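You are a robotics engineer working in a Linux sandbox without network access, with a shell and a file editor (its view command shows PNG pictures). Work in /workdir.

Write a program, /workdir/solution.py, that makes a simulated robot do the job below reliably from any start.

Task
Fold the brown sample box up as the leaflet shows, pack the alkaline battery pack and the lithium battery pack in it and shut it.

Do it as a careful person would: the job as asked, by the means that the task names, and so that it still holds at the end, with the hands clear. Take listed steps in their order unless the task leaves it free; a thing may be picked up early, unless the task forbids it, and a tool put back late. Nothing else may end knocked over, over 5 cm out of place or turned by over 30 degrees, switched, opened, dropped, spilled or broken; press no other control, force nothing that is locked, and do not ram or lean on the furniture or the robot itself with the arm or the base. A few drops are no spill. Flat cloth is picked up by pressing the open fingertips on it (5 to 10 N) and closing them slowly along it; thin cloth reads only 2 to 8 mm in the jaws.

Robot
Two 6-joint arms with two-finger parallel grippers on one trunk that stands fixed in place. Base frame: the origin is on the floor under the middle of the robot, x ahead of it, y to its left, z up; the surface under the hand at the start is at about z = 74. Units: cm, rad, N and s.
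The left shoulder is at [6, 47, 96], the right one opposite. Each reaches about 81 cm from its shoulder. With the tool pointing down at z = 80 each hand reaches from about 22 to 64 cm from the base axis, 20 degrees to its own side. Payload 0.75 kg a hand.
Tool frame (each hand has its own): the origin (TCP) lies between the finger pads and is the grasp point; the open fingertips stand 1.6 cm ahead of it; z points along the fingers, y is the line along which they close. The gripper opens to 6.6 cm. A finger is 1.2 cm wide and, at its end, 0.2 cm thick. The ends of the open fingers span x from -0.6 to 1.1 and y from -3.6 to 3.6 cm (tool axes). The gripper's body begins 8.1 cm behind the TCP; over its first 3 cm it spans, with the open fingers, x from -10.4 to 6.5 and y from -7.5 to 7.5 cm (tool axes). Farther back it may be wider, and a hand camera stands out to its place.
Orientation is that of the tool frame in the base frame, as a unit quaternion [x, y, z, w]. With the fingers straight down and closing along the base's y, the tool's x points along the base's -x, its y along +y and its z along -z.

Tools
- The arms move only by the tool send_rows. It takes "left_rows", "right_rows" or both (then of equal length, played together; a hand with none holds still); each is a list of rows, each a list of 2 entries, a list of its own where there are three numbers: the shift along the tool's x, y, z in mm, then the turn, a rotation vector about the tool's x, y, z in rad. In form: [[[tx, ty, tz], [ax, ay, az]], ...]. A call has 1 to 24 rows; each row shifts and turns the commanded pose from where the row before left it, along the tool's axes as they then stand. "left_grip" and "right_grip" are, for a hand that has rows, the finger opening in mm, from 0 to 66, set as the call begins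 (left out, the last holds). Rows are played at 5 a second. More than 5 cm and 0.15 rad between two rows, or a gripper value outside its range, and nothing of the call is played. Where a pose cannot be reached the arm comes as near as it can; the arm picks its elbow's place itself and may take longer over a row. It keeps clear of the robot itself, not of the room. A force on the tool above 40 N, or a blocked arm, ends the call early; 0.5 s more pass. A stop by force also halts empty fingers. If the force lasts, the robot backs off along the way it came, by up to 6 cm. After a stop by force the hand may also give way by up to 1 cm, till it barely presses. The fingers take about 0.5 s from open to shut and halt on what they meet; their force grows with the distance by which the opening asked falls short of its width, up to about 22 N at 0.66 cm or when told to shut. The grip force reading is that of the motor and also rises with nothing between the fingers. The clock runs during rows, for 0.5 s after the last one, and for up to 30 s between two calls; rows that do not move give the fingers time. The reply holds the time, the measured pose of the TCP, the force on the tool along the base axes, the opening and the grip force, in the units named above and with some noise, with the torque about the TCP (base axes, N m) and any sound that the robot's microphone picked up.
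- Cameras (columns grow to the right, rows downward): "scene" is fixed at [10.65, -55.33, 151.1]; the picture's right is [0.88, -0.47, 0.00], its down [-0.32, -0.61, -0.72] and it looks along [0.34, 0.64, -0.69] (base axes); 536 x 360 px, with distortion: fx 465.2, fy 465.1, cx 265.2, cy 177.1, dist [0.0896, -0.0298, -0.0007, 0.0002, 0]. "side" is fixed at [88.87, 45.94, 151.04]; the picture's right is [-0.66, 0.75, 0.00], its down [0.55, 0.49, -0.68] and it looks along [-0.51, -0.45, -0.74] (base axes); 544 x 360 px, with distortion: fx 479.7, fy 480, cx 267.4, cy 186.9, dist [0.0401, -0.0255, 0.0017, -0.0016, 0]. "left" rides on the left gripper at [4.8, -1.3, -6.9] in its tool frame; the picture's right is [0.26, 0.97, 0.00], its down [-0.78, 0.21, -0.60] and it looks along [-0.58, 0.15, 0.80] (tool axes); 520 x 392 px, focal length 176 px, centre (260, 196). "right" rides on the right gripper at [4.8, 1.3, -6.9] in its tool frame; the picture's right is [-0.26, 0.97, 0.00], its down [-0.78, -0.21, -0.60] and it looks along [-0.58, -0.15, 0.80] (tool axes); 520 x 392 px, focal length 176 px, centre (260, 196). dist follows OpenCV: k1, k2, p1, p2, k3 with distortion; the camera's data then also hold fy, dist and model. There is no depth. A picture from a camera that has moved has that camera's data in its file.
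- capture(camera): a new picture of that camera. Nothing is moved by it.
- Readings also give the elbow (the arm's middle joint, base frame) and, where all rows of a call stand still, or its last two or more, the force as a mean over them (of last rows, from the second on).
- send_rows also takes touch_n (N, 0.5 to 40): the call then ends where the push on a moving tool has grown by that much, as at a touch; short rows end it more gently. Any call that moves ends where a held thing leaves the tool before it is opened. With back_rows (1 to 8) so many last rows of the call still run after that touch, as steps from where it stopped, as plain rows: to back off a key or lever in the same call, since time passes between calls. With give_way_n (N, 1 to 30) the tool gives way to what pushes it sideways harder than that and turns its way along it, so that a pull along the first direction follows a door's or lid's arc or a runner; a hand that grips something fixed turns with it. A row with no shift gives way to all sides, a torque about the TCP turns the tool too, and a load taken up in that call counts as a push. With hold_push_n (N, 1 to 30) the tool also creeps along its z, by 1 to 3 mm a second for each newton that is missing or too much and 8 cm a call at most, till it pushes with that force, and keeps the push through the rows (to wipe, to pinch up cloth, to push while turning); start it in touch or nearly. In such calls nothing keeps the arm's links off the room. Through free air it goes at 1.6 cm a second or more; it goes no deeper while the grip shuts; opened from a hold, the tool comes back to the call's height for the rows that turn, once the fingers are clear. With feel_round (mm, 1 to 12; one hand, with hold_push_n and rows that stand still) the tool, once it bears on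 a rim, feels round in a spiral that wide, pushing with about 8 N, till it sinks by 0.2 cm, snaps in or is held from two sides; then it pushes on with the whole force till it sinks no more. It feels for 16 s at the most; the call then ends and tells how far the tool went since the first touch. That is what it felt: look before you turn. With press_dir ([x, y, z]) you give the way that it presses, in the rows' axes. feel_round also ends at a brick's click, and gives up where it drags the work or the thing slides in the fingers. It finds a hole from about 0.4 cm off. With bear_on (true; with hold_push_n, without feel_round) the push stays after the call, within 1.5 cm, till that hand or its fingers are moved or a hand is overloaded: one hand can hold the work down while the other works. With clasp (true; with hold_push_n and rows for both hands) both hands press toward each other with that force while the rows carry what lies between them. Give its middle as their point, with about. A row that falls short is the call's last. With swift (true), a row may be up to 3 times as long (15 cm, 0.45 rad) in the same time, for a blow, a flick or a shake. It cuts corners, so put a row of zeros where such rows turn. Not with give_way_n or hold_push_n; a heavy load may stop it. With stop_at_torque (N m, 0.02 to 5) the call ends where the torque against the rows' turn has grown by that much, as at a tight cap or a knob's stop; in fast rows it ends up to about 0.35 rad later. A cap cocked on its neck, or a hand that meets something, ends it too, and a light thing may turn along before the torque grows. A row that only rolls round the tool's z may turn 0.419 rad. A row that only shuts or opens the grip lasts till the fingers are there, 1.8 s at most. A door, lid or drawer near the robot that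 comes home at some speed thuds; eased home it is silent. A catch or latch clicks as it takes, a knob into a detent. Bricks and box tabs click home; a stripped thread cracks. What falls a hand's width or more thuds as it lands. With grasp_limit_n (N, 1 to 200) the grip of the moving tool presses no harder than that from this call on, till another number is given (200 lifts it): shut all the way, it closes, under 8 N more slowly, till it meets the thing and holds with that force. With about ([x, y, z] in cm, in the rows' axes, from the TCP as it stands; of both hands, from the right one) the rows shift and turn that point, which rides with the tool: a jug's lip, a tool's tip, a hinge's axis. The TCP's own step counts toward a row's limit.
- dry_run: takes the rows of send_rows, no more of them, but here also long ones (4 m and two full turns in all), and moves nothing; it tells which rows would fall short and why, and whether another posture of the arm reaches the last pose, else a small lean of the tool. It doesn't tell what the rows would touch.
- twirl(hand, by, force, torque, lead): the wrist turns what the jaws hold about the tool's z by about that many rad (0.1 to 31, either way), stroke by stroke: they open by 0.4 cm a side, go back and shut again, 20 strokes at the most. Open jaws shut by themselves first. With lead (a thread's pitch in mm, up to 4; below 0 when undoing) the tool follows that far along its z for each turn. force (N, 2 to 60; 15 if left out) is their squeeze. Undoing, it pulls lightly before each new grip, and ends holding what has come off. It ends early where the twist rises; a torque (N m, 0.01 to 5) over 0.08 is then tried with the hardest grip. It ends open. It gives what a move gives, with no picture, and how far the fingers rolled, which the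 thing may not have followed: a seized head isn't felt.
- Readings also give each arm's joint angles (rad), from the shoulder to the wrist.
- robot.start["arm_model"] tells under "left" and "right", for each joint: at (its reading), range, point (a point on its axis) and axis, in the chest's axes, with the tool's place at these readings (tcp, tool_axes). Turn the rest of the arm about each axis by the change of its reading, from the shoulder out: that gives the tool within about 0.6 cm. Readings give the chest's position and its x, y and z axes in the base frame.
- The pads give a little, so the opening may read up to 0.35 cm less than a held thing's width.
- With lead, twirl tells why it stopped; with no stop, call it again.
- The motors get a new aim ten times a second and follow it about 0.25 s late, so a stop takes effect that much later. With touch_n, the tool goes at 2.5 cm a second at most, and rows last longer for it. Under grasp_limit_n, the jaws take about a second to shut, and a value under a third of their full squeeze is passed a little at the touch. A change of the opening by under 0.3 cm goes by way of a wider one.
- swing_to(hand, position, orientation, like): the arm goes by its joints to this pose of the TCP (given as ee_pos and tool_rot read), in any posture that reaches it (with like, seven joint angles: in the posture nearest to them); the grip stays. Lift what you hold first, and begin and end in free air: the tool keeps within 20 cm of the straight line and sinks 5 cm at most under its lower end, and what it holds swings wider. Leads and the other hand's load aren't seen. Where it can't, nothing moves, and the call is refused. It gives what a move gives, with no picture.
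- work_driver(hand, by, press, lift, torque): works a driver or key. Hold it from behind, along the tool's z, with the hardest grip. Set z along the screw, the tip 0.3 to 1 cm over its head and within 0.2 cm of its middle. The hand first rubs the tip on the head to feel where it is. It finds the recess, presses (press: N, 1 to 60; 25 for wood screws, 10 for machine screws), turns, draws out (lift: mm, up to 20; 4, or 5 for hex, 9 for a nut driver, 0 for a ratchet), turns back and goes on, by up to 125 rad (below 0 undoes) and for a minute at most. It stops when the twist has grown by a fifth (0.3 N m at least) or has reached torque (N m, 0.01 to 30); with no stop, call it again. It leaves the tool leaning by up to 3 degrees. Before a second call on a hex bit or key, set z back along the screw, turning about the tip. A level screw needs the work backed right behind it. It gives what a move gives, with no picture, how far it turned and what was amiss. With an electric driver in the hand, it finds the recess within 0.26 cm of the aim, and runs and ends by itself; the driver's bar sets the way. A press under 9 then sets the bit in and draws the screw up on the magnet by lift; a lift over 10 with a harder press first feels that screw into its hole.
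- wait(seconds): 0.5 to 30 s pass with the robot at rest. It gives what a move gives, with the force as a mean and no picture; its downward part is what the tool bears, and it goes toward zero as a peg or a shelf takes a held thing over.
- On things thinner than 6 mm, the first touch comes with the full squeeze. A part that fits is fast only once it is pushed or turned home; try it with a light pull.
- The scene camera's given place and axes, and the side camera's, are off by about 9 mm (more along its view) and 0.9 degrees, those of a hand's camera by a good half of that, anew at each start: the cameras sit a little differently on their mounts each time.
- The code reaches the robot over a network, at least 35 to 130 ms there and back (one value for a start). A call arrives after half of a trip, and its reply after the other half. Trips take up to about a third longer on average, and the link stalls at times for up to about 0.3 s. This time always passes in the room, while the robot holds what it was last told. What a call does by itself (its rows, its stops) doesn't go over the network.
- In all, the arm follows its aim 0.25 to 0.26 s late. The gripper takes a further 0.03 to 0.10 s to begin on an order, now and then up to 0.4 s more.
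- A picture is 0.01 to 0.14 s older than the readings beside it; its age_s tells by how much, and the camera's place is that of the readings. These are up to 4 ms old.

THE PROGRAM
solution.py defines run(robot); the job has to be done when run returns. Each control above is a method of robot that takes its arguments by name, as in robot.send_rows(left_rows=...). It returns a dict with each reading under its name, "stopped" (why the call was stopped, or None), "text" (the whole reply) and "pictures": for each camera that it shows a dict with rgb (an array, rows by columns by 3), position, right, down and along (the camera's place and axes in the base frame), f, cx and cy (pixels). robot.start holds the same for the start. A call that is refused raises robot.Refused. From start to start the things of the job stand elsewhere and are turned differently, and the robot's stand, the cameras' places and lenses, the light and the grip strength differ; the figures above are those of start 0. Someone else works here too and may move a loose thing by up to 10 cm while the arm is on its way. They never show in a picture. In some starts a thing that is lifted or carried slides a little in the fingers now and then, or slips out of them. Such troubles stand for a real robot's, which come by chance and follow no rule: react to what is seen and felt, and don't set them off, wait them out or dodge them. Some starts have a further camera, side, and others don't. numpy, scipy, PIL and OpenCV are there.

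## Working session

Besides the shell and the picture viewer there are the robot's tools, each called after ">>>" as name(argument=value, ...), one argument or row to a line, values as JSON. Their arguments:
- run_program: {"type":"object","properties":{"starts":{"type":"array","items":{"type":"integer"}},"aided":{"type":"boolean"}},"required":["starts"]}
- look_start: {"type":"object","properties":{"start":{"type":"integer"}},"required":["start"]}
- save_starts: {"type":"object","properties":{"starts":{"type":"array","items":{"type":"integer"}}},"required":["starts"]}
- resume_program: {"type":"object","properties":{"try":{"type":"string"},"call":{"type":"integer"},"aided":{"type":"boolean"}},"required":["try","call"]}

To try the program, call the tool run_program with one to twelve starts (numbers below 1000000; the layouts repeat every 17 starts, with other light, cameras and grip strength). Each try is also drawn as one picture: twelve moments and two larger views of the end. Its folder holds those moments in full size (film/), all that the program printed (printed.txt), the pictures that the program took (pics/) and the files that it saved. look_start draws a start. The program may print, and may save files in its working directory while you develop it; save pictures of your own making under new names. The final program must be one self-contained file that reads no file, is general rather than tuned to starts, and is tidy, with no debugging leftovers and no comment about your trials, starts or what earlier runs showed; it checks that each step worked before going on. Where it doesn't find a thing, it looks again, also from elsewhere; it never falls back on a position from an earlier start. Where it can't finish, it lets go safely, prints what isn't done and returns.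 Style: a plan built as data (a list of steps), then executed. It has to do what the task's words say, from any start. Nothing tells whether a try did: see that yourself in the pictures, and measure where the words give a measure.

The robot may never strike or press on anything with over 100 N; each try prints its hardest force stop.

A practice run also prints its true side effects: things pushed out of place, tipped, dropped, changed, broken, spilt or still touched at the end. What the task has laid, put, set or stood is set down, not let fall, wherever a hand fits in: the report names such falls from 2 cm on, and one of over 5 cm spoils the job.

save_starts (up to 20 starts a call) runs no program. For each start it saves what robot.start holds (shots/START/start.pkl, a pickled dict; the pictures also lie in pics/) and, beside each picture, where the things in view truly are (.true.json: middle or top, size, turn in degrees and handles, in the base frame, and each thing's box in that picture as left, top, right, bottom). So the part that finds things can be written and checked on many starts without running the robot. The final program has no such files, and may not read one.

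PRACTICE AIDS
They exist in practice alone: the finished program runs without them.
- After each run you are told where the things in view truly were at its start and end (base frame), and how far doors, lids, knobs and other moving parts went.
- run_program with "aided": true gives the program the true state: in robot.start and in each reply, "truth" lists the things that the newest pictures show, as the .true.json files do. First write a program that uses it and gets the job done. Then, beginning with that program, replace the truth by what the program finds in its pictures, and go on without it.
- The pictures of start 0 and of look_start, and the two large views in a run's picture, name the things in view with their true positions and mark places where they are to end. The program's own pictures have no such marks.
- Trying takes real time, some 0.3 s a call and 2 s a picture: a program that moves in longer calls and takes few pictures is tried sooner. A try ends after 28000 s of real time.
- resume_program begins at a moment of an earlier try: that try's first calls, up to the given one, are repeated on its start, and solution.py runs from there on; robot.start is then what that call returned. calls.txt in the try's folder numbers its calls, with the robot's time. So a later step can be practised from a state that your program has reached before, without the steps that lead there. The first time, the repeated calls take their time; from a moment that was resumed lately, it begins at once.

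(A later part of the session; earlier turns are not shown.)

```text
truly, at the end (base frame, cm): brown sample box inside top [37.7, 1.8, 74.3], turned -179.0 degrees; brown sample box wall top middle [37.5, 9.3, 77.8], turned to 92.5 degrees (shut 90.0, open 0.0); brown sample box front wall middle [37.5, 9.7, 76.0], turned to 89.2 degrees (shut 90.0, open 0.0); brown sample box inner wall middle [37.6, 8.9, 76.0], turned to 86.4 degrees (shut 90.0, open 0.0); brown sample box lid flap middle [37.6, 8.5, 75.8], turned to 84.6 degrees (shut 90.0, open 0.0); brown sample box back wall middle [37.9, -5.8, 76.0], turned to 87.7 degrees (shut 90.0, open 0.0); brown sample box lid middle [37.7, 1.3, 77.5], turned to 94.9 degrees (shut 90.0, open 0.0); brown sample box right side middle [29.6, 1.8, 76.0], turned to 90.2 degrees (shut 90.0, open 0.0); brown sample box right lid wing middle [30.0, 1.3, 76.1], turned to 87.3 degrees (shut 90.0, open 0.0); brown sample box left side middle [45.9, 2.2, 76.0], turned to 89.4 degrees (shut 90.0, open 0.0); brown sample box left lid wing middle [45.5, 1.7, 76.1], turned to 87.8 degrees (shut 90.0, open 0.0); box leaflet middle [68.7, -16.3, 87.3], turned -95.0 degrees; yellow t-shirt middle [61.5, 36.9, 75.1], its own corners (two of the hem, then the upper outer ends) [[73.5, 39.3, 75.3], [73.3, 32.8, 74.9], [64.7, 29.9, 74.9], [64.8, 44.2, 75.1]], the middle of its top edge [74.0, 37.2, 74.8], 27% lying open
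truly, parts that move: brown sample box right back ear turns from 90 (shut) to 0 (open) degrees: 0 at the start, -68.6 to 156.1 on the way, 90.1 at the end; brown sample box right side turns from 90 (shut) to 0 (open) degrees: 0 at the start, 0 to 157.5 on the way, 90.2 at the end; brown sample box back wall turns from 90 (shut) to 0 (open) degrees: -0 at the start, -0.1 to 90.7 on the way, 87.7 at the end; brown sample box right lid wing turns from 90 (shut) to 0 (open) degrees: 0 at the start, 0 to 147.9 on the way, 87.3 at the end; brown sample box lid turns from 90 (shut) to 0 (open) degrees: -0 at the start, -12.3 to 94.9 on the way, 94.9 at the end; brown sample box right front ear turns from 90 (shut) to 0 (open) degrees: 0 at the start, -68.7 to 155.3 on the way, 89.5 at the end; brown sample box left back ear turns from 90 (shut) to 0 (open) degrees: 0 at the start, -34.3 to 153.8 on the way, 90.1 at the end; brown sample box front wall turns from 90 (shut) to 0 (open) degrees: -0 at the start, -0.1 to 90.7 on the way, 89.2 at the end
DONE #546 t1178 37.7 2.0 -179 | F:89 T:92 I:86 B:88 L:95 P:85 s+:90 w+:87 e++:90 e+-:90 s-:89 w-:88 e-+:90 e--:89

start 76: the program ran to its end; ended at 1282 s after 582 calls; force stops 0; side effects: none; picture: runs/057_start76/film.png
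truly, at the start (base frame, cm): brown sample box middle [40.2, -19.1, 74.1], turned -177.0 degrees; alkaline battery pack middle [34.1, 10.8, 74.9], turned 12.0 degrees; brown sample box inside top [40.2, -19.2, 74.3], turned -177.0 degrees; lithium battery pack middle [58.9, 8.6, 74.9], turned -165.0 degrees; brown sample box right side middle [30.2, -19.6, 74.1], turned to 0.0 degrees (shut 90.0, open 0.0); brown sample box front wall middle [39.7, -9.5, 74.1], turned to -0.0 degrees (shut 90.0, open 0.0); brown sample box back wall middle [40.7, -28.6, 74.1], turned to -0.0 degrees (shut 90.0, open 0.0); brown sample box right front ear middle [29.7, -10.0, 74.1], turned to 0.0 degrees (shut 90.0, open 0.0); brown sample box right back ear middle [30.7, -29.0, 74.1], turned to 0.0 degrees (shut 90.0, open 0.0); brown sample box wall top middle [39.5, -7.4, 74.1], turned to 0.0 degrees (shut 90.0, open 0.0); brown sample box left side middle [50.2, -18.5, 74.1], turned to 0.0 degrees (shut 90.0, open 0.0); brown sample box inner wall middle [39.4, -5.2, 74.1], turned to 0.0 degrees (shut 90.0, open 0.0); brown sample box left front ear middle [49.6, -8.9, 74.1], turned to 0.0 degrees (shut 90.0, open 0.0); brown sample box left back ear middle [50.6, -28.0, 74.1], turned to 0.0 degrees (shut 90.0, open 0.0); brown sample box lid middle [41.1, -37.6, 74.1], turned to -0.0 degrees (shut 90.0, open 0.0); brown sample box right lid wing middle [32.1, -38.3, 74.1], turned to 0.0 degrees (shut 90.0, open 0.0)
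truly, at the end (base frame, cm): brown sample box inside top [37.4, 1.2, 74.3], turned -178.0 degrees; brown sample box wall top middle [37.2, 8.7, 77.8], turned to 92.5 degrees (shut 90.0, open 0.0); brown sample box front wall middle [37.1, 9.0, 76.0], turned to 89.2 degrees (shut 90.0, open 0.0); brown sample box inner wall middle [37.2, 8.3, 76.0], turned to 86.4 degrees (shut 90.0, open 0.0); brown sample box lid flap middle [37.2, 7.9, 75.7], turned to 85.5 degrees (shut 90.0, open 0.0); brown sample box back wall middle [37.7, -6.4, 76.0], turned to 88.4 degrees (shut 90.0, open 0.0); brown sample box lid middle [37.4, 0.7, 77.5], turned to 94.3 degrees (shut 90.0, open 0.0); brown sample box right side middle [29.3, 1.1, 76.0], turned to 90.5 degrees (shut 90.0, open 0.0); brown sample box right lid wing middle [29.7, 0.7, 76.1], turned to 88.0 degrees (shut 90.0, open 0.0); brown sample box left side middle [45.6, 1.6, 76.0], turned to 89.4 degrees (shut 90.0, open 0.0); brown sample box left lid wing middle [45.2, 1.2, 76.1], turned to 88.2 degrees (shut 90.0, open 0.0); box leaflet middle [69.9, -24.6, 87.3], turned -88.0 degrees; yellow t-shirt middle [61.5, 26.9, 75.1], its own corners (two of the hem, then the upper outer ends) [[73.5, 29.3, 75.3], [73.3, 22.8, 74.9], [64.7, 19.9, 74.9], [64.8, 34.2, 75.1]], the middle of its top edge [74.0, 27.2, 74.8], 27% lying open
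truly, parts that move: brown sample box right side turns from 90 (shut) to 0 (open) degrees: 0 at the start, 0 to 155.4 on the way, 90.5 at the end; brown sample box front wall turns from 90 (shut) to 0 (open) degrees: -0 at the start, -0.2 to 90.6 on the way, 89.2 at the end; brown sample box back wall turns from 90 (shut) to 0 (open) degrees: -0 at the start, -0.8 to 90.7 on the way, 88.4 at the end; brown sample box right front ear turns from 90 (shut) to 0 (open) degrees: 0 at the start, -61.9 to 152.3 on the way, 89.5 at the end; brown sample box right back ear turns from 90 (shut) to 0 (open) degrees: 0 at the start, -61.8 to 151.1 on the way, 89.4 at the end; brown sample box wall top turns from 90 (shut) to 0 (open) degrees: 0 at the start, -0.4 to 98 on the way, 92.5 at the end; brown sample box left side turns from 90 (shut) to 0 (open) degrees: 0 at the start, -0.1 to 146.7 on the way, 89.4 at the end; brown sample box inner wall turns from 90 (shut) to 0 (open) degrees: 0 at the start, 0 to 111.2 on the way, 86.4 at the end
pack the lithium battery pack: a move was stopped: stopped in row 2 (left hand): the held thing left the tool; the commanded pose is now the measured 
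DONE #578 t1270 37.4 1.3 -178 | F:89 T:92 I:86 B:88 L:94 P:86 s+:90 w+:88 e++:89 e+-:90 s-:89 w-:88 e-+:89 e--:89

start 77: the program ran to its end; ended at 1197 s after 553 calls; force stops 0; side effects: none; picture: runs/057_start77/film.png
truly, at the start (base frame, cm): brown sample box middle [43.9, -8.9, 74.1], turned 159.0 degrees; alkaline battery pack middle [45.5, 14.5, 74.9], turned -46.0 degrees; brown sample box inside top [43.8, -9.1, 74.3], turned 159.0 degrees; lithium battery pack middle [58.8, 21.2, 74.9], turned 162.0 degrees; brown sample box right front ear middle [37.9, 3.6, 74.1], turned to 0.0 degrees (shut 90.0, open 0.0); brown sample box right back ear middle [31.2, -14.2, 74.1], turned to 0.0 degrees (shut 90.0, open 0.0); brown sample box right side middle [34.5, -5.3, 74.1], turned to 0.0 degrees (shut 90.0, open 0.0); brown sample box inner wall middle [48.8, 4.1, 74.1], turned to 0.0 degrees (shut 90.0, open 0.0); brown sample box wall top middle [48.0, 2.1, 74.1], turned to 0.0 degrees (shut 90.0, open 0.0); brown sample box front wall middle [47.2, 0.0, 74.1], turned to -0.0 degrees (shut 90.0, open 0.0); brown sample box right lid wing middle [28.7, -23.2, 74.1], turned to 0.0 degrees (shut 90.0, open 0.0); brown sample box back wall middle [40.5, -17.8, 74.1], turned to -0.0 degrees (shut 90.0, open 0.0); brown sample box lid middle [37.3, -26.2, 74.1], turned to -0.0 degrees (shut 90.0, open 0.0); yellow t-shirt middle [61.5, 36.9, 75.1], its own corners (two of the hem, then the upper outer ends) [[73.5, 39.3, 75.3], [73.3, 32.8, 74.9], [64.7, 29.9, 74.9], [64.8, 44.2, 75.1]], the middle of its top edge [74.0, 37.2, 74.8], 27% lying open; brown sample box left front ear middle [56.6, -3.4, 74.1], turned to 0.0 degrees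 (shut 90.0, open 0.0); brown sample box left back ear middle [49.9, -21.3, 74.1], turned to 0.0 degrees (shut 90.0, open 0.0)
truly, at the end (base frame, cm): brown sample box inside top [37.3, 2.7, 74.3], turned -180.0 degrees; brown sample box wall top middle [37.2, 10.2, 77.8], turned to 92.0 degrees (shut 90.0, open 0.0); brown sample box front wall middle [37.2, 10.5, 76.0], turned to 89.2 degrees (shut 90.0, open 0.0); brown sample box inner wall middle [37.2, 9.8, 76.0], turned to 86.9 degrees (shut 90.0, open 0.0); brown sample box lid flap middle [37.2, 9.4, 75.8], turned to 84.6 degrees (shut 90.0, open 0.0); brown sample box back wall middle [37.3, -4.9, 76.0], turned to 87.7 degrees (shut 90.0, open 0.0); brown sample box lid middle [37.3, 2.2, 77.5], turned to 94.9 degrees (shut 90.0, open 0.0); brown sample box left side middle [45.4, 2.9, 76.0], turned to 89.5 degrees (shut 90.0, open 0.0); brown sample box right side middle [29.1, 2.8, 76.0], turned to 89.7 degrees (shut 90.0, open 0.0); brown sample box left lid wing middle [45.0, 2.4, 76.1], turned to 87.9 degrees (shut 90.0, open 0.0); brown sample box right lid wing middle [29.5, 2.4, 76.1], turned to 87.8 degrees (shut 90.0, open 0.0); box leaflet middle [68.5, -14.8, 87.3], turned -88.0 degrees; yellow t-shirt middle [61.5, 36.9, 75.1], its own corners (two of the hem, then the upper outer ends) [[73.5, 39.3, 75.3], [73.3, 32.8, 74.9], [64.7, 29.9, 74.9], [64.8, 44.2, 75.1]], the middle of its top edge [74.0, 37.2, 74.8], 27% lying open
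truly, parts that move: brown sample box right front ear turns from 90 (shut) to 0 (open) degrees: 0 at the start, -59.6 to 157.3 on the way, 89.5 at the end; brown sample box right back ear turns from 90 (shut) to 0 (open) degrees: 0 at the start, -59.6 to 156.5 on the way, 91.1 at the end; brown sample box right side turns from 90 (shut) to 0 (open) degrees: 0 at the start, 0 to 154.8 on the way, 89.7 at the end; brown sample box inner wall turns from 90 (shut) to 0 (open) degrees: 0 at the start, 0 to 111 on the way, 86.9 at the end; brown sample box wall top turns from 90 (shut) to 0 (open) degrees: 0 at the start, 0 to 98.5 on the way, 92 at the end; brown sample box front wall turns from 90 (shut) to 0 (open) degrees: -0 at the start, -0.1 to 90.8 on the way, 89.2 at the end; brown sample box right lid wing turns from 90 (shut) to 0 (open) degrees: 0 at the start, 0 to 149.5 on the way, 87.8 at the end; brown sample box back wall turns from 90 (shut) to 0 (open) degrees: -0 at the start, -0.1 to 90.8 on the way, 87.7 at the end
DONE #549 t1186 37.3 2.9 -180 | F:89 T:92 I:87 B:88 L:95 P:85 s+:90 w+:88 e++:91 e+-:90 s-:90 w-:88 e-+:89 e--:89

start 78: the program ran to its end; ended at 1226 s after 560 calls; force stops 1, the hardest at 40 N; side effects: none; picture: runs/057_start78/film.png
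truly, at the start (base frame, cm): brown sample box middle [47.3, -8.8, 74.1], turned 168.0 degrees; alkaline battery pack middle [44.7, 17.7, 74.9], turned 105.0 degrees; brown sample box inside top [47.2, -9.0, 74.3], turned 168.0 degrees; lithium battery pack middle [58.3, 11.1, 74.9], turned -176.0 degrees; brown sample box right back ear middle [35.5, -16.0, 74.1], turned to 0.0 degrees (shut 90.0, open 0.0); brown sample box back wall middle [45.3, -18.1, 74.1], turned to -0.0 degrees (shut 90.0, open 0.0); brown sample box right lid wing middle [34.5, -25.3, 74.1], turned to 0.0 degrees (shut 90.0, open 0.0); brown sample box right side middle [37.5, -6.7, 74.1], turned to 0.0 degrees (shut 90.0, open 0.0); brown sample box lid middle [43.4, -26.9, 74.1], turned to -0.0 degrees (shut 90.0, open 0.0); brown sample box left back ear middle [55.1, -20.1, 74.1], turned to 0.0 degrees (shut 90.0, open 0.0); brown sample box lid flap middle [41.7, -35.3, 74.1], turned to 0.0 degrees (shut 90.0, open 0.0); brown sample box left lid wing middle [52.3, -29.1, 74.1], turned to 0.0 degrees (shut 90.0, open 0.0); brown sample box right front ear middle [39.5, 2.6, 74.1], turned to 0.0 degrees (shut 90.0, open 0.0); brown sample box left side middle [57.1, -10.9, 74.1], turned to 0.0 degrees (shut 90.0, open 0.0); brown sample box front wall middle [49.2, 0.5, 74.1], turned to -0.0 degrees (shut 90.0, open 0.0); brown sample box wall top middle [49.7, 2.7, 74.1], turned to 0.0 degrees (shut 90.0, open 0.0)
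truly, at the end (base frame, cm): brown sample box inside top [36.8, 1.5, 74.3], turned -176.0 degrees; brown sample box wall top middle [36.3, 9.0, 77.8], turned to 92.3 degrees (shut 90.0, open 0.0); brown sample box front wall middle [36.3, 9.3, 76.0], turned to 89.2 degrees (shut 90.0, open 0.0); brown sample box inner wall middle [36.3, 8.6, 76.0], turned to 86.6 degrees (shut 90.0, open 0.0); brown sample box lid flap middle [36.4, 8.1, 75.8], turned to 83.5 degrees (shut 90.0, open 0.0); brown sample box back wall middle [37.4, -6.1, 76.0], turned to 86.9 degrees (shut 90.0, open 0.0); brown sample box lid middle [36.9, 0.9, 77.5], turned to 95.7 degrees (shut 90.0, open 0.0); brown sample box left side middle [45.0, 2.2, 76.0], turned to 89.5 degrees (shut 90.0, open 0.0); brown sample box right side middle [28.7, 1.1, 76.0], turned to 90.1 degrees (shut 90.0, open 0.0); brown sample box left lid wing middle [44.6, 1.7, 76.1], turned to 87.6 degrees (shut 90.0, open 0.0); brown sample box right lid wing middle [29.1, 0.6, 76.1], turned to 87.2 degrees (shut 90.0, open 0.0); box leaflet middle [73.1, -19.2, 87.3], turned -91.0 degrees; yellow t-shirt middle [66.5, 31.9, 75.1], its own corners (two of the hem, then the upper outer ends) [[78.5, 34.3, 75.3], [78.3, 27.8, 74.9], [69.7, 24.9, 74.9], [69.8, 39.2, 75.1]], the middle of its top edge [79.0, 32.2, 74.8], 27% lying open
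truly, parts that move: brown sample box right back ear turns from 90 (shut) to 0 (open) degrees: 0 at the start, -49.8 to 156 on the way, 91.1 at the end; brown sample box back wall turns from 90 (shut) to 0 (open) degrees: -0 at the start, -0.7 to 90.9 on the way, 86.9 at the end; brown sample box right lid wing turns from 90 (shut) to 0 (open) degrees: 0 at the start, 0 to 147.6 on the way, 87.2 at the end; brown sample box right side turns from 90 (shut) to 0 (open) degrees: 0 at the start, -0.1 to 151.9 on the way, 90.1 at the end; brown sample box lid turns from 90 (shut) to 0 (open) degrees: -0 at the start, -14.1 to 95.7 on the way, 95.7 at the end; brown sample box left back ear turns from 90 (shut) to 0 (open) degrees: 0 at the start, -59 to 162.3 on the way, 89.2 at the end; brown sample box lid flap turns from 90 (shut) to 0 (open) degrees: 0 at the start, -44.3 to 112.3 on the way, 83.5 at the end; brown sample box left lid wing turns from 90 (shut) to 0 (open) degrees: 0 at the start, 0 to 148.8 on the way, 87.6 at the end
lift the far side off the table: a move was stopped: stopped in row 5 (right hand): the force on the tool passed its limit at 40 N (the readings are f
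DONE #556 t1216 36.8 1.6 -176 | F:89 T:92 I:87 B:87 L:96 P:84 s+:90 w+:87 e++:91 e+-:90 s-:90 w-:88 e-+:89 e--:89

start 84: the program ran to its end; ended at 1628 s after 668 calls; force stops 0; side effects: none; picture: runs/057_start84/film.png
truly, at the start (base frame, cm): brown sample box middle [29.9, -16.1, 74.1], turned -156.0 degrees; alkaline battery pack middle [30.7, 16.3, 74.9], turned 172.0 degrees; brown sample box inside top [30.0, -16.2, 74.3], turned -156.0 degrees; lithium battery pack middle [50.9, 7.9, 74.9], turned 136.0 degrees; brown sample box left front ear middle [35.2, -3.3, 74.1], turned to 0.0 degrees (shut 90.0, open 0.0); brown sample box inner wall middle [24.3, -3.4, 74.1], turned to 0.0 degrees (shut 90.0, open 0.0); brown sample box left back ear middle [42.9, -20.7, 74.1], turned to 0.0 degrees (shut 90.0, open 0.0); box leaflet middle [59.6, -20.6, 87.3], turned -91.0 degrees; brown sample box wall top middle [25.2, -5.4, 74.1], turned to 0.0 degrees (shut 90.0, open 0.0); brown sample box back wall middle [33.8, -24.8, 74.1], turned to -0.0 degrees (shut 90.0, open 0.0); brown sample box left side middle [39.1, -12.0, 74.1], turned to 0.0 degrees (shut 90.0, open 0.0); brown sample box front wall middle [26.0, -7.4, 74.1], turned to -0.0 degrees (shut 90.0, open 0.0); brown sample box left lid wing middle [45.8, -29.6, 74.1], turned to 0.0 degrees (shut 90.0, open 0.0); brown sample box lid middle [37.4, -33.0, 74.1], turned to -0.0 degrees (shut 90.0, open 0.0); brown sample box right back ear middle [24.6, -28.8, 74.1], turned to 0.0 degrees (shut 90.0, open 0.0); brown sample box right side middle [20.7, -20.1, 74.1], turned to 0.0 degrees (shut 90.0, open 0.0)
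truly, at the end (base frame, cm): brown sample box middle [38.3, 3.3, 74.1], turned -179.0 degrees; alkaline battery pack middle [34.9, 3.2, 75.2], turned 91.0 degrees; brown sample box inside top [38.3, 3.1, 74.3], turned -179.0 degrees; lithium battery pack middle [41.2, 2.8, 75.2], turned -89.0 degrees; brown sample box lid flap middle [38.4, -0.6, 91.7], turned to -5.0 degrees (shut 90.0, open 0.0); brown sample box lid middle [38.4, -3.7, 83.8], turned to 58.4 degrees (shut 90.0, open 0.0); brown sample box wall top middle [38.2, 10.7, 77.8], turned to 91.8 degrees (shut 90.0, open 0.0); brown sample box front wall middle [38.2, 11.0, 76.0], turned to 89.2 degrees (shut 90.0, open 0.0); brown sample box inner wall middle [38.2, 10.3, 76.0], turned to 87.1 degrees (shut 90.0, open 0.0); brown sample box right lid wing middle [30.6, -2.5, 83.5], turned to 86.7 degrees (shut 90.0, open 0.0); brown sample box left lid wing middle [46.2, -2.2, 83.5], turned to 86.8 degrees (shut 90.0, open 0.0); brown sample box back wall middle [38.5, -5.4, 75.7], turned to 54.3 degrees (shut 90.0, open 0.0); brown sample box right back ear middle [32.4, -4.1, 76.0], turned to 90.5 degrees (shut 90.0, open 0.0); brown sample box left back ear middle [44.4, -3.9, 76.0], turned to 90.6 degrees (shut 90.0, open 0.0); brown sample box right side middle [30.2, 3.2, 76.0], turned to 90.5 degrees (shut 90.0, open 0.0); brown sample box left side middle [46.4, 3.5, 76.0], turned to 90.4 degrees (shut 90.0, open 0.0)
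truly, parts that move: brown sample box left front ear turns from 90 (shut) to 0 (open) degrees: 0 at the start, -44.6 to 153.9 on the way, 89.5 at the end; brown sample box inner wall turns from 90 (shut) to 0 (open) degrees: 0 at the start, 0 to 110.1 on the way, 87.1 at the end; brown sample box left back ear turns from 90 (shut) to 0 (open) degrees: 0 at the start, -44.5 to 155.5 on the way, 90.6 at the end; brown sample box wall top turns from 90 (shut) to 0 (open) degrees: 0 at the start, -0.2 to 97.3 on the way, 91.8 at the end; brown sample box back wall turns from 90 (shut) to 0 (open) degrees: -0 at the start, -0.7 to 91.7 on the way, 54.3 at the end; brown sample box left side turns from 90 (shut) to 0 (open) degrees: 0 at the start, -0.1 to 150.8 on the way, 90.4 at the end; brown sample box front wall turns from 90 (shut) to 0 (open) degrees: -0 at the start, -0.2 to 90.9 on the way, 89.2 at the end; brown sample box left lid wing turns from 90 (shut) to 0 (open) degrees: 0 at the start, -0.2 to 151.8 on the way, 86.8 at the end
STOPPED 4 attempts were in vain ['shut the lid and tuck its flap in']
```

```bash
cd /workdir/dev; cat g_hands.py
```

```text
# ---------------------------------------------------------------- working at the box

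PAD_X, PAD_HALF = 0.15, 0.75
HOLD, CREASE_TORQUE = 18.0, 27.0
NONE = np.zeros(3)
FEW_SHARES, MANY_SHARES = (1, 0.5, 0), (1, 0.75, 0.5, 0.25, 0, -0.25, -0.5)


def tilt(lean):
    return turn(np.radians(np.cross(EZ, lean)))


class Stance:
    """How a hand stands: the side that its camera is on, the degrees by which it leans back from the camera
    and over to a side, its opening, and the side of the finger whose tip is meant."""

    def __init__(self, camera, back=0.0, over=NONE, width=0.0, finger=NONE):
        x = unit(camera)
        self.rot = tilt(over) @ tilt(-back * x) @ np.column_stack([x, np.cross(x, EZ), -EZ])
        self.width = width
        self.tip = np.array([PAD_X, np.sign(self.rot[:, 1] @ finger) * width / 2, TIP_Z])

    def tool_at(self, point):
        return pose(point + PAD_HALF * abs(self.rot[2, 0]) * EZ - self.rot @ self.tip, self.rot)

    def point_of(self, tool):
        return apply(tool, self.tip) - PAD_HALF * abs(tool[2, 0]) * EZ


def pointing(tip, ahead, camera):
    """The tool pose with the fingertips' middle at tip, the fingers pointing ahead and the camera to that side."""
    z = unit(ahead)
    y = unit(np.cross(z, camera))
    rot = np.column_stack([np.cross(y, z), y, z])
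    return pose(tip - rot @ [PAD_X, 0, TIP_Z], rot)


class Lever:
    """A flat stretch of card that turns about one hinge, cut across at a place along that hinge.

    With a length below zero it is the stretch on the floor's side of the hinge."""

    def __init__(self, hinge, length, station=0.0):
        axis = PANELS[hinge][2]
        self.hinge, self.length, self.out = hinge, abs(length), np.sign(length) * np.cross(EZ, axis)
        self.pivot = hinge_point(hinge) + station * np.abs(axis)

    def ray(self, angle):
        return cosd(angle) * self.out + sind(angle) * EZ

    def edge(self, angle):
        return self.pivot + self.length * self.ray(angle)


class Hands:
    """The two hands' moves and looks in the box frame. The bow hand works at the front wall, the stern hand at the lid."""

    def __init__(self, rig):
        self.rig, self.world = rig, rig.world
        self.holding, self.hoped, self.feared, self.attempt = {}, {}, [], 0

    def share_out(self):
        """Give each hand the end of the box that lies on its side."""
        self.bow, self.stern = HANDS if np.cos(self.world.part("box")[5]) < 0 else HANDS[::-1]
        self.near = EX if self.bow == "left" else -EX
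        self.inward = {self.bow: EY, self.stern: -EY}

    def other(self, hand):
        return HANDS[hand == "left"]

    def all_views(self):
        return [self.rig.view(camera) for camera in (*self.world.fixed, *HANDS)]

    def take_in(self, views, outcomes=({},), doubt=1.0, spread=9.0):
        """Keep the outcome, given as {hinge: angle}, that fits the views best. Tells whether they show the box."""
        def suppose(outcome):
            self.world.box_may_have_moved(0.4 * doubt, 0.02 * doubt)
            self.world.hinges_may_have_turned(doubt)
            for hinge, angle in outcome.items():
                self.world.expect(hinge, angle, spread)

        _, share, state = max((weigh(self.world, views, lambda outcome=outcome: suppose(outcome)) for outcome in outcomes),
                              key=lambda result: result[0])
        if share > 0.55:
            self.world.x, self.world.cov = state
            self.world.packs.update({colour: self.world.box() @ place for colour, place in self.world.stowed.items()})
        return share > 0.55

    def look(self, hand):
        """Bring the box's place up to date from a hand's camera, or else from all cameras."""
        if not self.take_in([self.rig.view(hand)]) and not self.take_in(self.all_views()[::-1], doubt=2.5):
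            raise Failed("the box is not where it was")

    def outcomes(self, shares):
        """How the hinges would stand if they had turned by these shares of what was hoped for, or as was feared."""
        now = self.world.angles()
        return [{hinge: now[hinge] + share * (angle - now[hinge]) for hinge, angle in self.hoped.items()}
                for share in shares] + self.feared

    def check(self, hand, y, height=10.0, spread=9.0):
        """Stand aside and see whether the hinges have turned as hoped, part of the way or not at all."""
        close = self.rig.view(hand)
        self.stand_aside(hand, y, height)
        views = [self.rig.view(hand), self.rig.view(self.other(hand)), close]
        if not self.take_in(views, self.outcomes(MANY_SHARES if self.attempt else FEW_SHARES), 2.0, spread):
            raise Failed("the box is not where it was")
        self.hoped, self.feared = {}, []

    def aim_at(self, tool, pace=3.0, press=NONE, by_joints=False):
        box = self.world.box()
        return Aim(box @ tool, pace, box[:3, :3] @ press, by_joints)

    def aim(self, stance, point, pace=3.0, press=NONE, by_joints=False):
        return self.aim_at(stance.tool_at(np.array(point, float)), pace, press, by_joints)

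    def touch(self, hand, point, pace=3.0, press=NONE, by_joints=False):
        """An aim for the shut fingertips at a point in the base frame, leaning as far as the reach needs."""
        inward = (self.world.chains[hand].points[0] - point) * [1, 1, 0]
        lean = np.clip(2.8 * (np.linalg.norm(inward) - 53), 0, 42)
        return Aim(Stance(inward, -lean).tool_at(point), pace, press, by_joints)

    def where(self, hand, stance):
        return stance.point_of(inverse(self.world.box()) @ self.rig.tool(hand))

    def follow(self, hand, *aims, width=None, free=False):
        self.rig.move({hand: aims}, None if width is None else {hand: width}, free=free)

    def rise(self, hand, height):
        """Aims that take the push off a hand where it is and lift its fingertips to a height."""
        tool = self.rig.tool(hand)
        now = apply(tool, [PAD_X, 0, TIP_Z])[2] - TABLE_Z
        self.holding.pop(hand, None)
        if now > height - 0.5:
            return []
        clear = pose(max(4.5 - now, 0) * EZ) @ tool
        return [Aim(tool, 1.0), Aim(clear, 2.0), Aim(clear @ pose((height - max(now, 4.5)) / tool[2, 2] * EZ))]

    def come(self, hand, stance, point, height=9.0):
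        """Bring a hand over the walls to a point in free air."""
        point = np.array(point, float)
        above = point + stance.rot[:, 2] * max(height - point[2], 0) / stance.rot[2, 2]
        self.follow(hand, *self.rise(hand, height), self.aim(stance, above, 4.0, by_joints=True), free=False)
        self.follow(hand, self.aim(stance, point), width=stance.width, free=True)

    def stand_aside(self, hand, y, height=10.0):
        stance = Stance(self.inward[hand], 25, width=self.rig.widths[hand])
        if abs(y) - np.sign(y) * self.where(hand, stance)[1] > 1.0 or hand in self.holding:
            self.come(hand, stance, (0, y, height), height)

    def hold(self, hand, x, y, width=6.0, back=25.0, surface=CARD):
        """Pin the card to the table with the open fingertips."""
        if hand in self.holding and tuple(self.holding[hand][1][:2]) == (x, y):
            return
        stance, point = Stance(self.inward[hand], back, width=width), np.array([x, y, surface])
        self.come(hand, stance, (x, y, max(5, surface + 2.5)))
        self.look(hand)
        self.follow(hand, self.aim(stance, point + 0.8 * EZ, 2.0), self.aim(stance, point, 0.5),
                    self.aim(stance, point, 0.5, -HOLD * EZ))
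        self.holding[hand] = stance, point

    def bench(self, distance):
        """The pose in which the box is worked: across the robot and that far ahead of it."""
        return pose((distance, 2 * self.near[0], TABLE_Z), turn(np.pi * EZ * (self.bow == "left")))

    def way_to_bench(self, distance):
        """The shift and turn that the box needs, as far as they matter. It must not lie too near the robot."""
        miss = gap(self.world.box(), self.bench(distance)) * [1, 1, 0, 0, 0, 1]
        return miss * (np.abs(miss) > [0.5 if miss[0] > 0 else 1.0, 2.5, 0, 0, 0, 0.06])

    def slide(self, hand, distance):
        """Draw the box along the table with the hand that holds it, till it lies square and that far ahead."""
        box, tool, miss = self.world.box(), self.rig.tool(hand), self.way_to_bench(distance)
        if miss.any():
            goal = pose(miss[:3]) @ about(box[:3, 3], miss[3:]) @ tool
            drag = 4 * miss[:3] / max(np.linalg.norm(miss[:3]), 1)
            self.follow(hand, Aim(tool, 1.0, -10 * EZ), Aim(goal, 1.0, drag - 10 * EZ), Aim(goal, 1.0, -HOLD * EZ))
            self.world.x[self.world.index["box"]] += miss
            self.world.box_may_have_moved(0.7, 0.04)

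    def braced(self, hand, *aims):
        """Follow aims while the other hand holds against half of their hardest push."""
        brace = self.aim(*self.holding[self.other(hand)])
        brace.press = -0.5 * max((aim.press * [1, 1, 0] for aim in aims), key=np.linalg.norm) - HOLD * EZ
        self.rig.move({hand: aims, self.other(hand): [brace]})

    def approach(self, hand, stance, lever, start):
        self.come(hand, stance, lever.edge(start) + lever.out + 4.5 * EZ)
        self.look(hand)

    def stroke(self, hand, stance, lever, start, top, pushes, dwell):
        """Set a finger's pad against a panel's edge, carry the edge up its arc, hold it there and let it back.

        pushes tells, as (angle, N), how hard the pad bears on the edge; at first only friction lifts it."""
        def push(angle):
            return np.interp(angle, *zip(*pushes))

        reach = np.interp(start, (0, 90), (0.8, 1.3))
        depth = min(lever.edge(start)[2], 1.2)
        touch = lever.edge(start) - depth * EZ
        low = -5 * EZ if depth < 0.6 else NONE
        self.follow(hand, self.aim(stance, touch + reach * lever.out + EZ, 2.0),
                    self.aim(stance, touch + reach * lever.out, 0.5, low))
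        self.braced(hand, *[self.aim(stance, touch, 0.4, share * low - push(start) * lever.out) for share in (1, 0.3, 0.3)])

        def station(angle, bearing):
            across = np.interp(angle - start, (0, 15), (0, CREASE_TORQUE * np.interp(angle, (40, 90, 130, 145), (1, 0.6, 0.6, 1.7))))
            press = across / lever.length * lever.ray(angle + 90) - push(angle) * lever.ray(angle)
            tip = lever.edge(angle) - min(depth, lever.length / 4) * lever.ray(max(angle, 80))
            pace = lever.length * np.interp(angle - start, (2, 10, 60), (0.012, 0.04, 0.12 if depth < 0.6 else 0.16))
            return self.aim(stance, tip, pace if bearing else 2 * pace, press * bearing)

        count = int((top - start) / 8) + 2
        self.braced(hand, *[station(a, 1) for a in np.linspace(start + 2, top, count)])
        self.rig.wait(dwell)
        rest = 0.35 * (top - 10)
        self.braced(hand, *[station(a, 0) for a in np.linspace(top - 5, rest, count // 3 + 2)],
                    self.aim(stance, lever.edge(rest) + 1.5 * lever.out), self.aim(stance, lever.edge(rest) + 1.5 * lever.out + 4 * EZ))
```

```bash
cd /workdir/dev; sed -n 1,260p h_steps.py
```

```text
# ---------------------------------------------------------------- folding

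ROLL, SPRUNG, LATCHED = ("front", "top", "inner"), (52, 55, 63), (89, 80, 99)
LID, SHUT, OPEN = ("back", "lid", "flap"), (88, 92, 86), [(52, lid, 62) for lid in (20, 38, 54)]
BACKING = Stance(EY, -45, width=4.0)
NEAR, FAR, FRONT, BACK = 1, -1, -1, 1
SIDE_WIDTH, LID_LENGTH = 3.75, FLAP_Y - LID_Y
BENCH = 38.0    # this far ahead of the robot both hands reach all round the box


def rolled(angle):
    """The way that a panel of the front wall's roll points when it has turned by this angle in all."""
    return sind(angle) * EZ - cosd(angle) * EY


def on_roll(angles, along):
    """The point on the inner wall's middle line that lies so far beyond its crease."""
    front, top, inner = np.cumsum(angles)
    return hinge_point("front") + WALL * rolled(front) + (TOP_Y - INNER_Y) * rolled(top) + along * rolled(inner)


def on_lid(back, lid, along, flap=0.0, down=0.0):
    """A point on the lid's outer face, so far from its hinge, or from there so far down the flap."""
    poses = panel_poses({"back": back, "lid": lid, "flap": flap})
    return apply(poses["flap" if down else "lid"], (0, LID_Y + along + down, 0))


class Folding(Hands):
    """The steps at the card. Each makes one attempt and then looks what has come of it."""

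    seated = False

    def measure_room(self):
        """The blank as it lies shows where the table is free: how far ahead its near and far side are worked."""
        farthest = apply(self.world.box(), EDGE_POINTS)[:, 0].max()
        self.room = {NEAR: np.clip(farthest - 9.5, 39.3, 41), FAR: np.clip(farthest - 14, 36.8, BENCH)}

    def named(self, part, s, *end):
        """The hinge of a part that the box has on its near and on its far side."""
        return (part, s * int(self.near[0]), *end)

    def angle(self, hinge):
        return self.world.angles()[hinge]

    def varied(self, *values):
        return values[self.attempt % len(values)]

    def stands(self, least, *parts):
        """Whether these parts together have turned far enough; after each attempt a little less will do."""
        total = sum(self.angle(part if part in PANELS and isinstance(part, str) else self.named(*part)) for part in parts)
        return total >= least * (1 - 0.025 * self.attempt)

    def lies_at_bench(self):
        miss = gap(self.world.box(), self.bench(self.room[FAR]))
        return np.linalg.norm(miss[:2]) < 1.8 and abs(miss[5]) < 0.06

    def bring(self):
        """Draw the box to its place with a fingertip of each hand."""
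        goal, presses = self.bench(self.room[FAR]), dict.fromkeys(HANDS, 8.0)
        spots = {hand: min((np.array([x, y, CARD]) for x in (0, -5, 5)),
                           key=lambda spot: max(abs(apply(self.world.box(), spot)[0] - BENCH), 6))
                 for hand, y in ((self.bow, -10 if self.angle("front") < 10 else -1), (self.stern, 19))}
        for hand in sorted(HANDS, key=lambda hand: hand not in self.holding):
            self.follow(hand, *self.rise(hand, 9),
                        self.touch(hand, apply(self.world.box(), spots[hand] + 8 * EZ), 4.0, by_joints=True), width=0)
            self.look(hand)
        start = self.world.box()
        self.rig.move({hand: [self.touch(hand, apply(start, spot + EZ), 2.0), self.touch(hand, apply(start, spot), 0.5),
                              self.touch(hand, apply(start, spot), 0.5, -presses[hand] * EZ)] for hand, spot in spots.items()})
        miss = gap(start, goal)
        count = int(np.linalg.norm(miss[:2]) + 25 * abs(miss[5])) // 5 + 1
        for shares in np.linspace(0, 1, 5 * count + 1)[1:].reshape(count, 5):
            presses = {hand: press - 0.7 * max(self.rig.reply[hand + "_ft_force"][2] - 18, 0) for hand, press in presses.items()}
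            self.rig.move({hand: [self.touch(hand, apply(blend(start, goal, share), spot), 5.0,
                                             4 * unit(apply(goal, spot) - apply(start, spot)) - presses[hand] * EZ)
                                  for share in shares] for hand, spot in spots.items()})
        self.rig.move({hand: self.rise(hand, 9) for hand in HANDS})
        self.world.place_box(*goal[:2, 3], rotvec_of(goal[:3, :3])[2], 1.0, 0.05)
        self.look(self.bow)
        self.look(self.stern)

    def pin(self, hand, y, room=BENCH):
        """Hold the floor down and draw the box to where the other hand has room."""
        self.hold(hand, 0, y, width=4.5, surface=CARD + PACK[2] * (len(self.world.stowed) == 2))
        self.slide(hand, room)

    def loosen(self, s):
        """Pin a side and tilt the rest up from it: with that leverage friction is enough."""
        side = self.named("side", s)
        station, room = (0.0, self.room[FAR]) if s == NEAR else (2.0, BENCH + 0.5)
        lever = Lever(side, -2 * SIDE_X - SIDE_WIDTH, station)
        stance = Stance(-EY, -28, 7 * lever.out, 5.0 if s == NEAR else 6.6, lever.out)
        self.hoped = {side: 20}
        self.stand_aside(self.bow, -14)
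        if self.way_to_bench(room).any():
            self.pin(self.stern, 5.0, room)
        self.approach(self.bow, stance, lever, 0)
        self.hold(self.stern, (SIDE_X + 0.95) * side[1], station, width=0)
        self.stroke(self.bow, stance, lever, 0, 48, [(0, self.varied(10, 11, 12.5, 9, 11))], 3)
        self.follow(self.stern, *self.rise(self.stern, 9))
        self.check(self.bow, -14)

    def stand_up(self, s):
        """Overfold a side, so that its crease takes a set, and let it spring back upright. That splays both its ears alike."""
        side = self.named("side", s)
        lever, top = Lever(side, SIDE_WIDTH, -3.2), 148 - 2 * s + self.varied(0, 5, 10, 10)
        self.hoped = {side: 87, **{self.named("ear", s, e): -22 for e in (FRONT, BACK)}}
        self.stand_aside(self.bow, -14)
        self.pin(self.stern, 2.5, self.room[s])
        stance = Stance(-EY, -25, 10 * lever.out, 6.3 if s == NEAR else 4.5, lever.out)
        self.approach(self.bow, stance, lever, self.angle(side))
        self.stroke(self.bow, stance, lever, self.angle(side), top, [(30, 9), (60, 0)], 5)
        self.check(self.bow, -14)
        self.world.expect(self.named("ear", s, BACK), self.angle(self.named("ear", s, FRONT)), 5)

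    def turn_ear(self, s, e):
        """Push an ear round, low down so that its side does not tip in."""
        ear, side, out = self.named("ear", s, e), self.named("side", s), s * self.near
        hand = self.bow if e == FRONT else self.stern
        stance = Stance(e * EY, -25, 7 * out, 4.5, out)

        def ray(angle):
            return cosd(angle) * e * EY - sind(angle) * out

        def tip(angle, height=0.75):
            return (SIDE_X + 0.1) * out + e * EAR_Y * EY + height * EZ + 3.3 * ray(angle - 4 - 10 * abs(sind(angle)))

        self.hoped = {ear: 88, side: 78}
        self.stand_aside(hand, 14 * e)
        self.pin(self.other(hand), -2.5 * e, self.room[s])
        start, top = self.angle(ear), self.varied(140, 145, 150, 150)
        first = start - 30 if start > 15 else min(start - 30, -50)
        self.come(hand, stance, tip(first, 6))
        self.look(hand)
        self.follow(hand, self.aim(stance, tip(first), 1.5),
                    *[self.aim(stance, tip(a), 0.7, 2 * ray(a + 90)) for a in np.arange(top, start, -15)[::-1]])
        self.rig.wait(5)
        self.follow(hand, *[self.aim(stance, tip(a)) for a in (top - 20, 100, 70)], self.aim(stance, tip(60, 7), 2.0))
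        self.check(hand, 14 * e)

    def square_side(self, s):
        """Turning the ears leaves a side leaning out; push it upright again."""
        lever = Lever(self.named("side", s), SIDE_WIDTH, -3.2)
        stance, reach = Stance(-EY, -25, 10 * lever.out, 4.5, lever.out), 0.1 - 0.2 * self.attempt
        self.hoped = {lever.hinge: 86}
        self.stand_aside(self.bow, -14)
        self.pin(self.stern, 2.5)
        self.come(self.bow, stance, lever.pivot + 2.5 * lever.out + 5.5 * EZ)
        self.look(self.bow)
        path = (2.2, 2.7, 2.0, 0), (reach, 2.7, 0.6, 2), (reach, 2.7, 0.6, 2), (1.6, 2.7, 0.8, 0), (1.6, 6.5, 2.0, 0)
        self.follow(self.bow, *[self.aim(stance, lever.pivot + out * lever.out + up * EZ, pace, -push * lever.out)
                                for out, up, pace, push in path])
        self.check(self.bow, -14)

    def lever_up(self, e):
        """Pin the front or back wall by its crease and tilt the tray up from it by one of its sides."""
        hand, wall, aside = (self.bow, "front", (-14, 10)) if e == FRONT else (self.stern, "back", (30, 18))
        lifter, top = self.other(hand), (40 if e == FRONT else 32) + 3 * self.attempt
        stance = Stance(self.inward[lifter], 47 if e == FRONT else 37, width=2.8)
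        spot = SIDE_X * self.near - 2.0 * e * EY + 1.8 * EZ

        def grip(angle, force=0.0):
            tilted = about(hinge_point(wall), -np.radians(angle) * PANELS[wall][2])
            return self.aim_at(tilted @ stance.tool_at(spot), 1.0, force * tilted[:3, 2])

        self.hoped = {wall: 0.63 * (top - 12)}
        self.stand_aside(lifter, -14 * e)
        self.hold(hand, 0, e * (END_Y + 1.1), width=2.4, back=38)
        self.slide(hand, BENCH)
        self.come(lifter, stance, spot - 4.5 * stance.rot[:, 2])
        self.look(lifter)
        self.follow(lifter, grip(0))
        self.follow(lifter, *[grip(0)] * 4, width=0)
        self.follow(lifter, *[grip(angle, 3) for angle in np.linspace(0, top, 6)[1:]])
        self.rig.wait(5)
        self.follow(lifter, grip(0.6 * top))
        self.stand_aside(hand, *aside)
        self.follow(lifter, grip(0.3 * top), grip(0))
        self.follow(lifter, *[grip(0)] * 3, self.aim(stance, spot - 4.5 * stance.rot[:, 2], 1.5), width=2.4)
        self.check(hand, *aside)

    def raise_front(self):
        """Get a finger under the end of the roll and fold the front wall up with it."""
        lever = Lever("front", 7.77)
        stance = Stance(self.near, 0, 20 * lever.out, 4.5, lever.out)
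        self.hoped = {"front": 45, "top": 0, "inner": 0}
        self.stand_aside(self.bow, -14)
        self.hold(self.stern, 0, 4.0, width=4.0, back=30)
        self.slide(self.stern, BENCH)
        self.approach(self.bow, stance, lever, self.angle("front"))
        self.stroke(self.bow, stance, lever, self.angle("front"), 92, [(30, 4), (60, 0)], 5)
        self.check(self.bow, -14)

    def front_raised(self):
        return self.stands(38, "front") or self.stands(30, "top", "inner")

    def roll_angles(self):
        return np.array([self.angle(hinge) for hinge in ROLL])

    def crimp_top(self):
        """Grip the inner wall and bend the roll's top at the fingertips, so that rolling will not load the ears."""
        hand, start, goal = self.bow, self.roll_angles(), np.array([18, 92 + 5 * self.attempt, 7])

        def grip(angles, back=0.0, force=0.0, pace=1.0):
            return self.aim(Stance(self.near, 0, (max(sum(angles), 60) - 90) * EY), on_roll(angles, back - 0.5), pace,
                            -force * rolled(angles[0] + 90))

        self.hoped = {"front": 30, "top": 52, "inner": 0}
        self.hold(self.stern, 0, 5.5, width=4.0, back=35)
        self.come(hand, Stance(self.near, 0, (max(sum(start), 60) - 90) * EY, 3.6), on_roll(start, 5.5))
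        self.look(hand)
        self.follow(hand, grip(start))
        self.follow(hand, *[grip(start)] * 4, width=0)
        self.braced(hand, grip(0.7 * start + 0.3 * goal, force=3.5), grip(goal, force=5))
        self.rig.wait(5)
        rest = np.array([22, 0.63 * (goal[1] - 10), 0])
        self.braced(hand, grip(rest))
        self.follow(hand, *[grip(rest)] * 3, grip(rest, 6.0, pace=2.0), width=3.4)
        self.check(hand, -14, spread=5)

    def set_front(self):
        """Crimping has drawn the front wall down; fold it up again."""
        lever = Lever("front", 4.0)
        stance = Stance(self.near, 0, 15 * lever.out, 6.0, lever.out)
        self.hoped = {"front": 50}
        self.stand_aside(self.bow, -14)
        self.hold(self.stern, 0, 5.5, width=4.0, back=35)
        self.approach(self.bow, stance, lever, self.angle("front"))
        self.stroke(self.bow, stance, lever, self.angle("front"), self.varied(84, 89, 94), [(30, 7), (60, 0)], 5)
        self.check(self.bow, -14)

    def lock_front(self):
        """One finger rolls the inner wall over while the other backs the front wall; then they squeeze its tabs home."""
        hand, start, clicks = self.bow, self.roll_angles(), self.rig.clicks
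        rolling, away = Stance(self.near, 0, -42 * EY, 3.1, EY), -rolled(sum(start) + 90)
        first, curled = on_roll(start, 2.4) + 0.15 * away, 0.8 * self.stands(90, "top", "inner")

        def astride(lean, outer, width, z, down, inward, pace=0.4):
            return self.aim(Stance(self.near, 0, -lean * EY, width, -EY), (0, outer, z), pace, inward * EY - down * EZ)

        def squeeze(width, z, down, force=200):
            aim = astride(0, -7.7 if width else -7.45, width, z, down, 0)
            self.rig.move({hand: [aim] * 5}, {hand: width}, grasp_limit_n=force)

        self.hoped = dict(zip(ROLL, SPRUNG))
        self.hold(self.stern, 0, 5.5, width=4.0, back=35)
        self.come(hand, rolling, first + 1.8 * away + 2 * EZ, 11)
        self.look(hand)
        self.braced(hand, self.aim(rolling, first + 1.5 * away), self.aim(rolling, first, 0.6),
                    astride(42, -9.0, 3.1, 2.85 - curled, 1, 4, 0.6))
        self.braced(hand, astride(42, -8.3, 3.1, 2.8 - curled, 1, 4))
        self.braced(hand, astride(25, -8.25, 3.1, 2.9 - curled, 5, 2, 0.6))
        self.braced(hand, astride(10, -8.15, 3.1, 2.6 - curled / 2, 9, 1, 0.6))
        self.braced(hand, astride(0, -8.1, 3.1, 1.9, 10, 1, 0.6))
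        for width, z in ((2.2, 1.2), (1.5, 0.8), (0, 0.6)):
            squeeze(width, z, 7)
        self.rig.wait(4)
        for _ in range(5):
            if self.rig.clicks > clicks:
```

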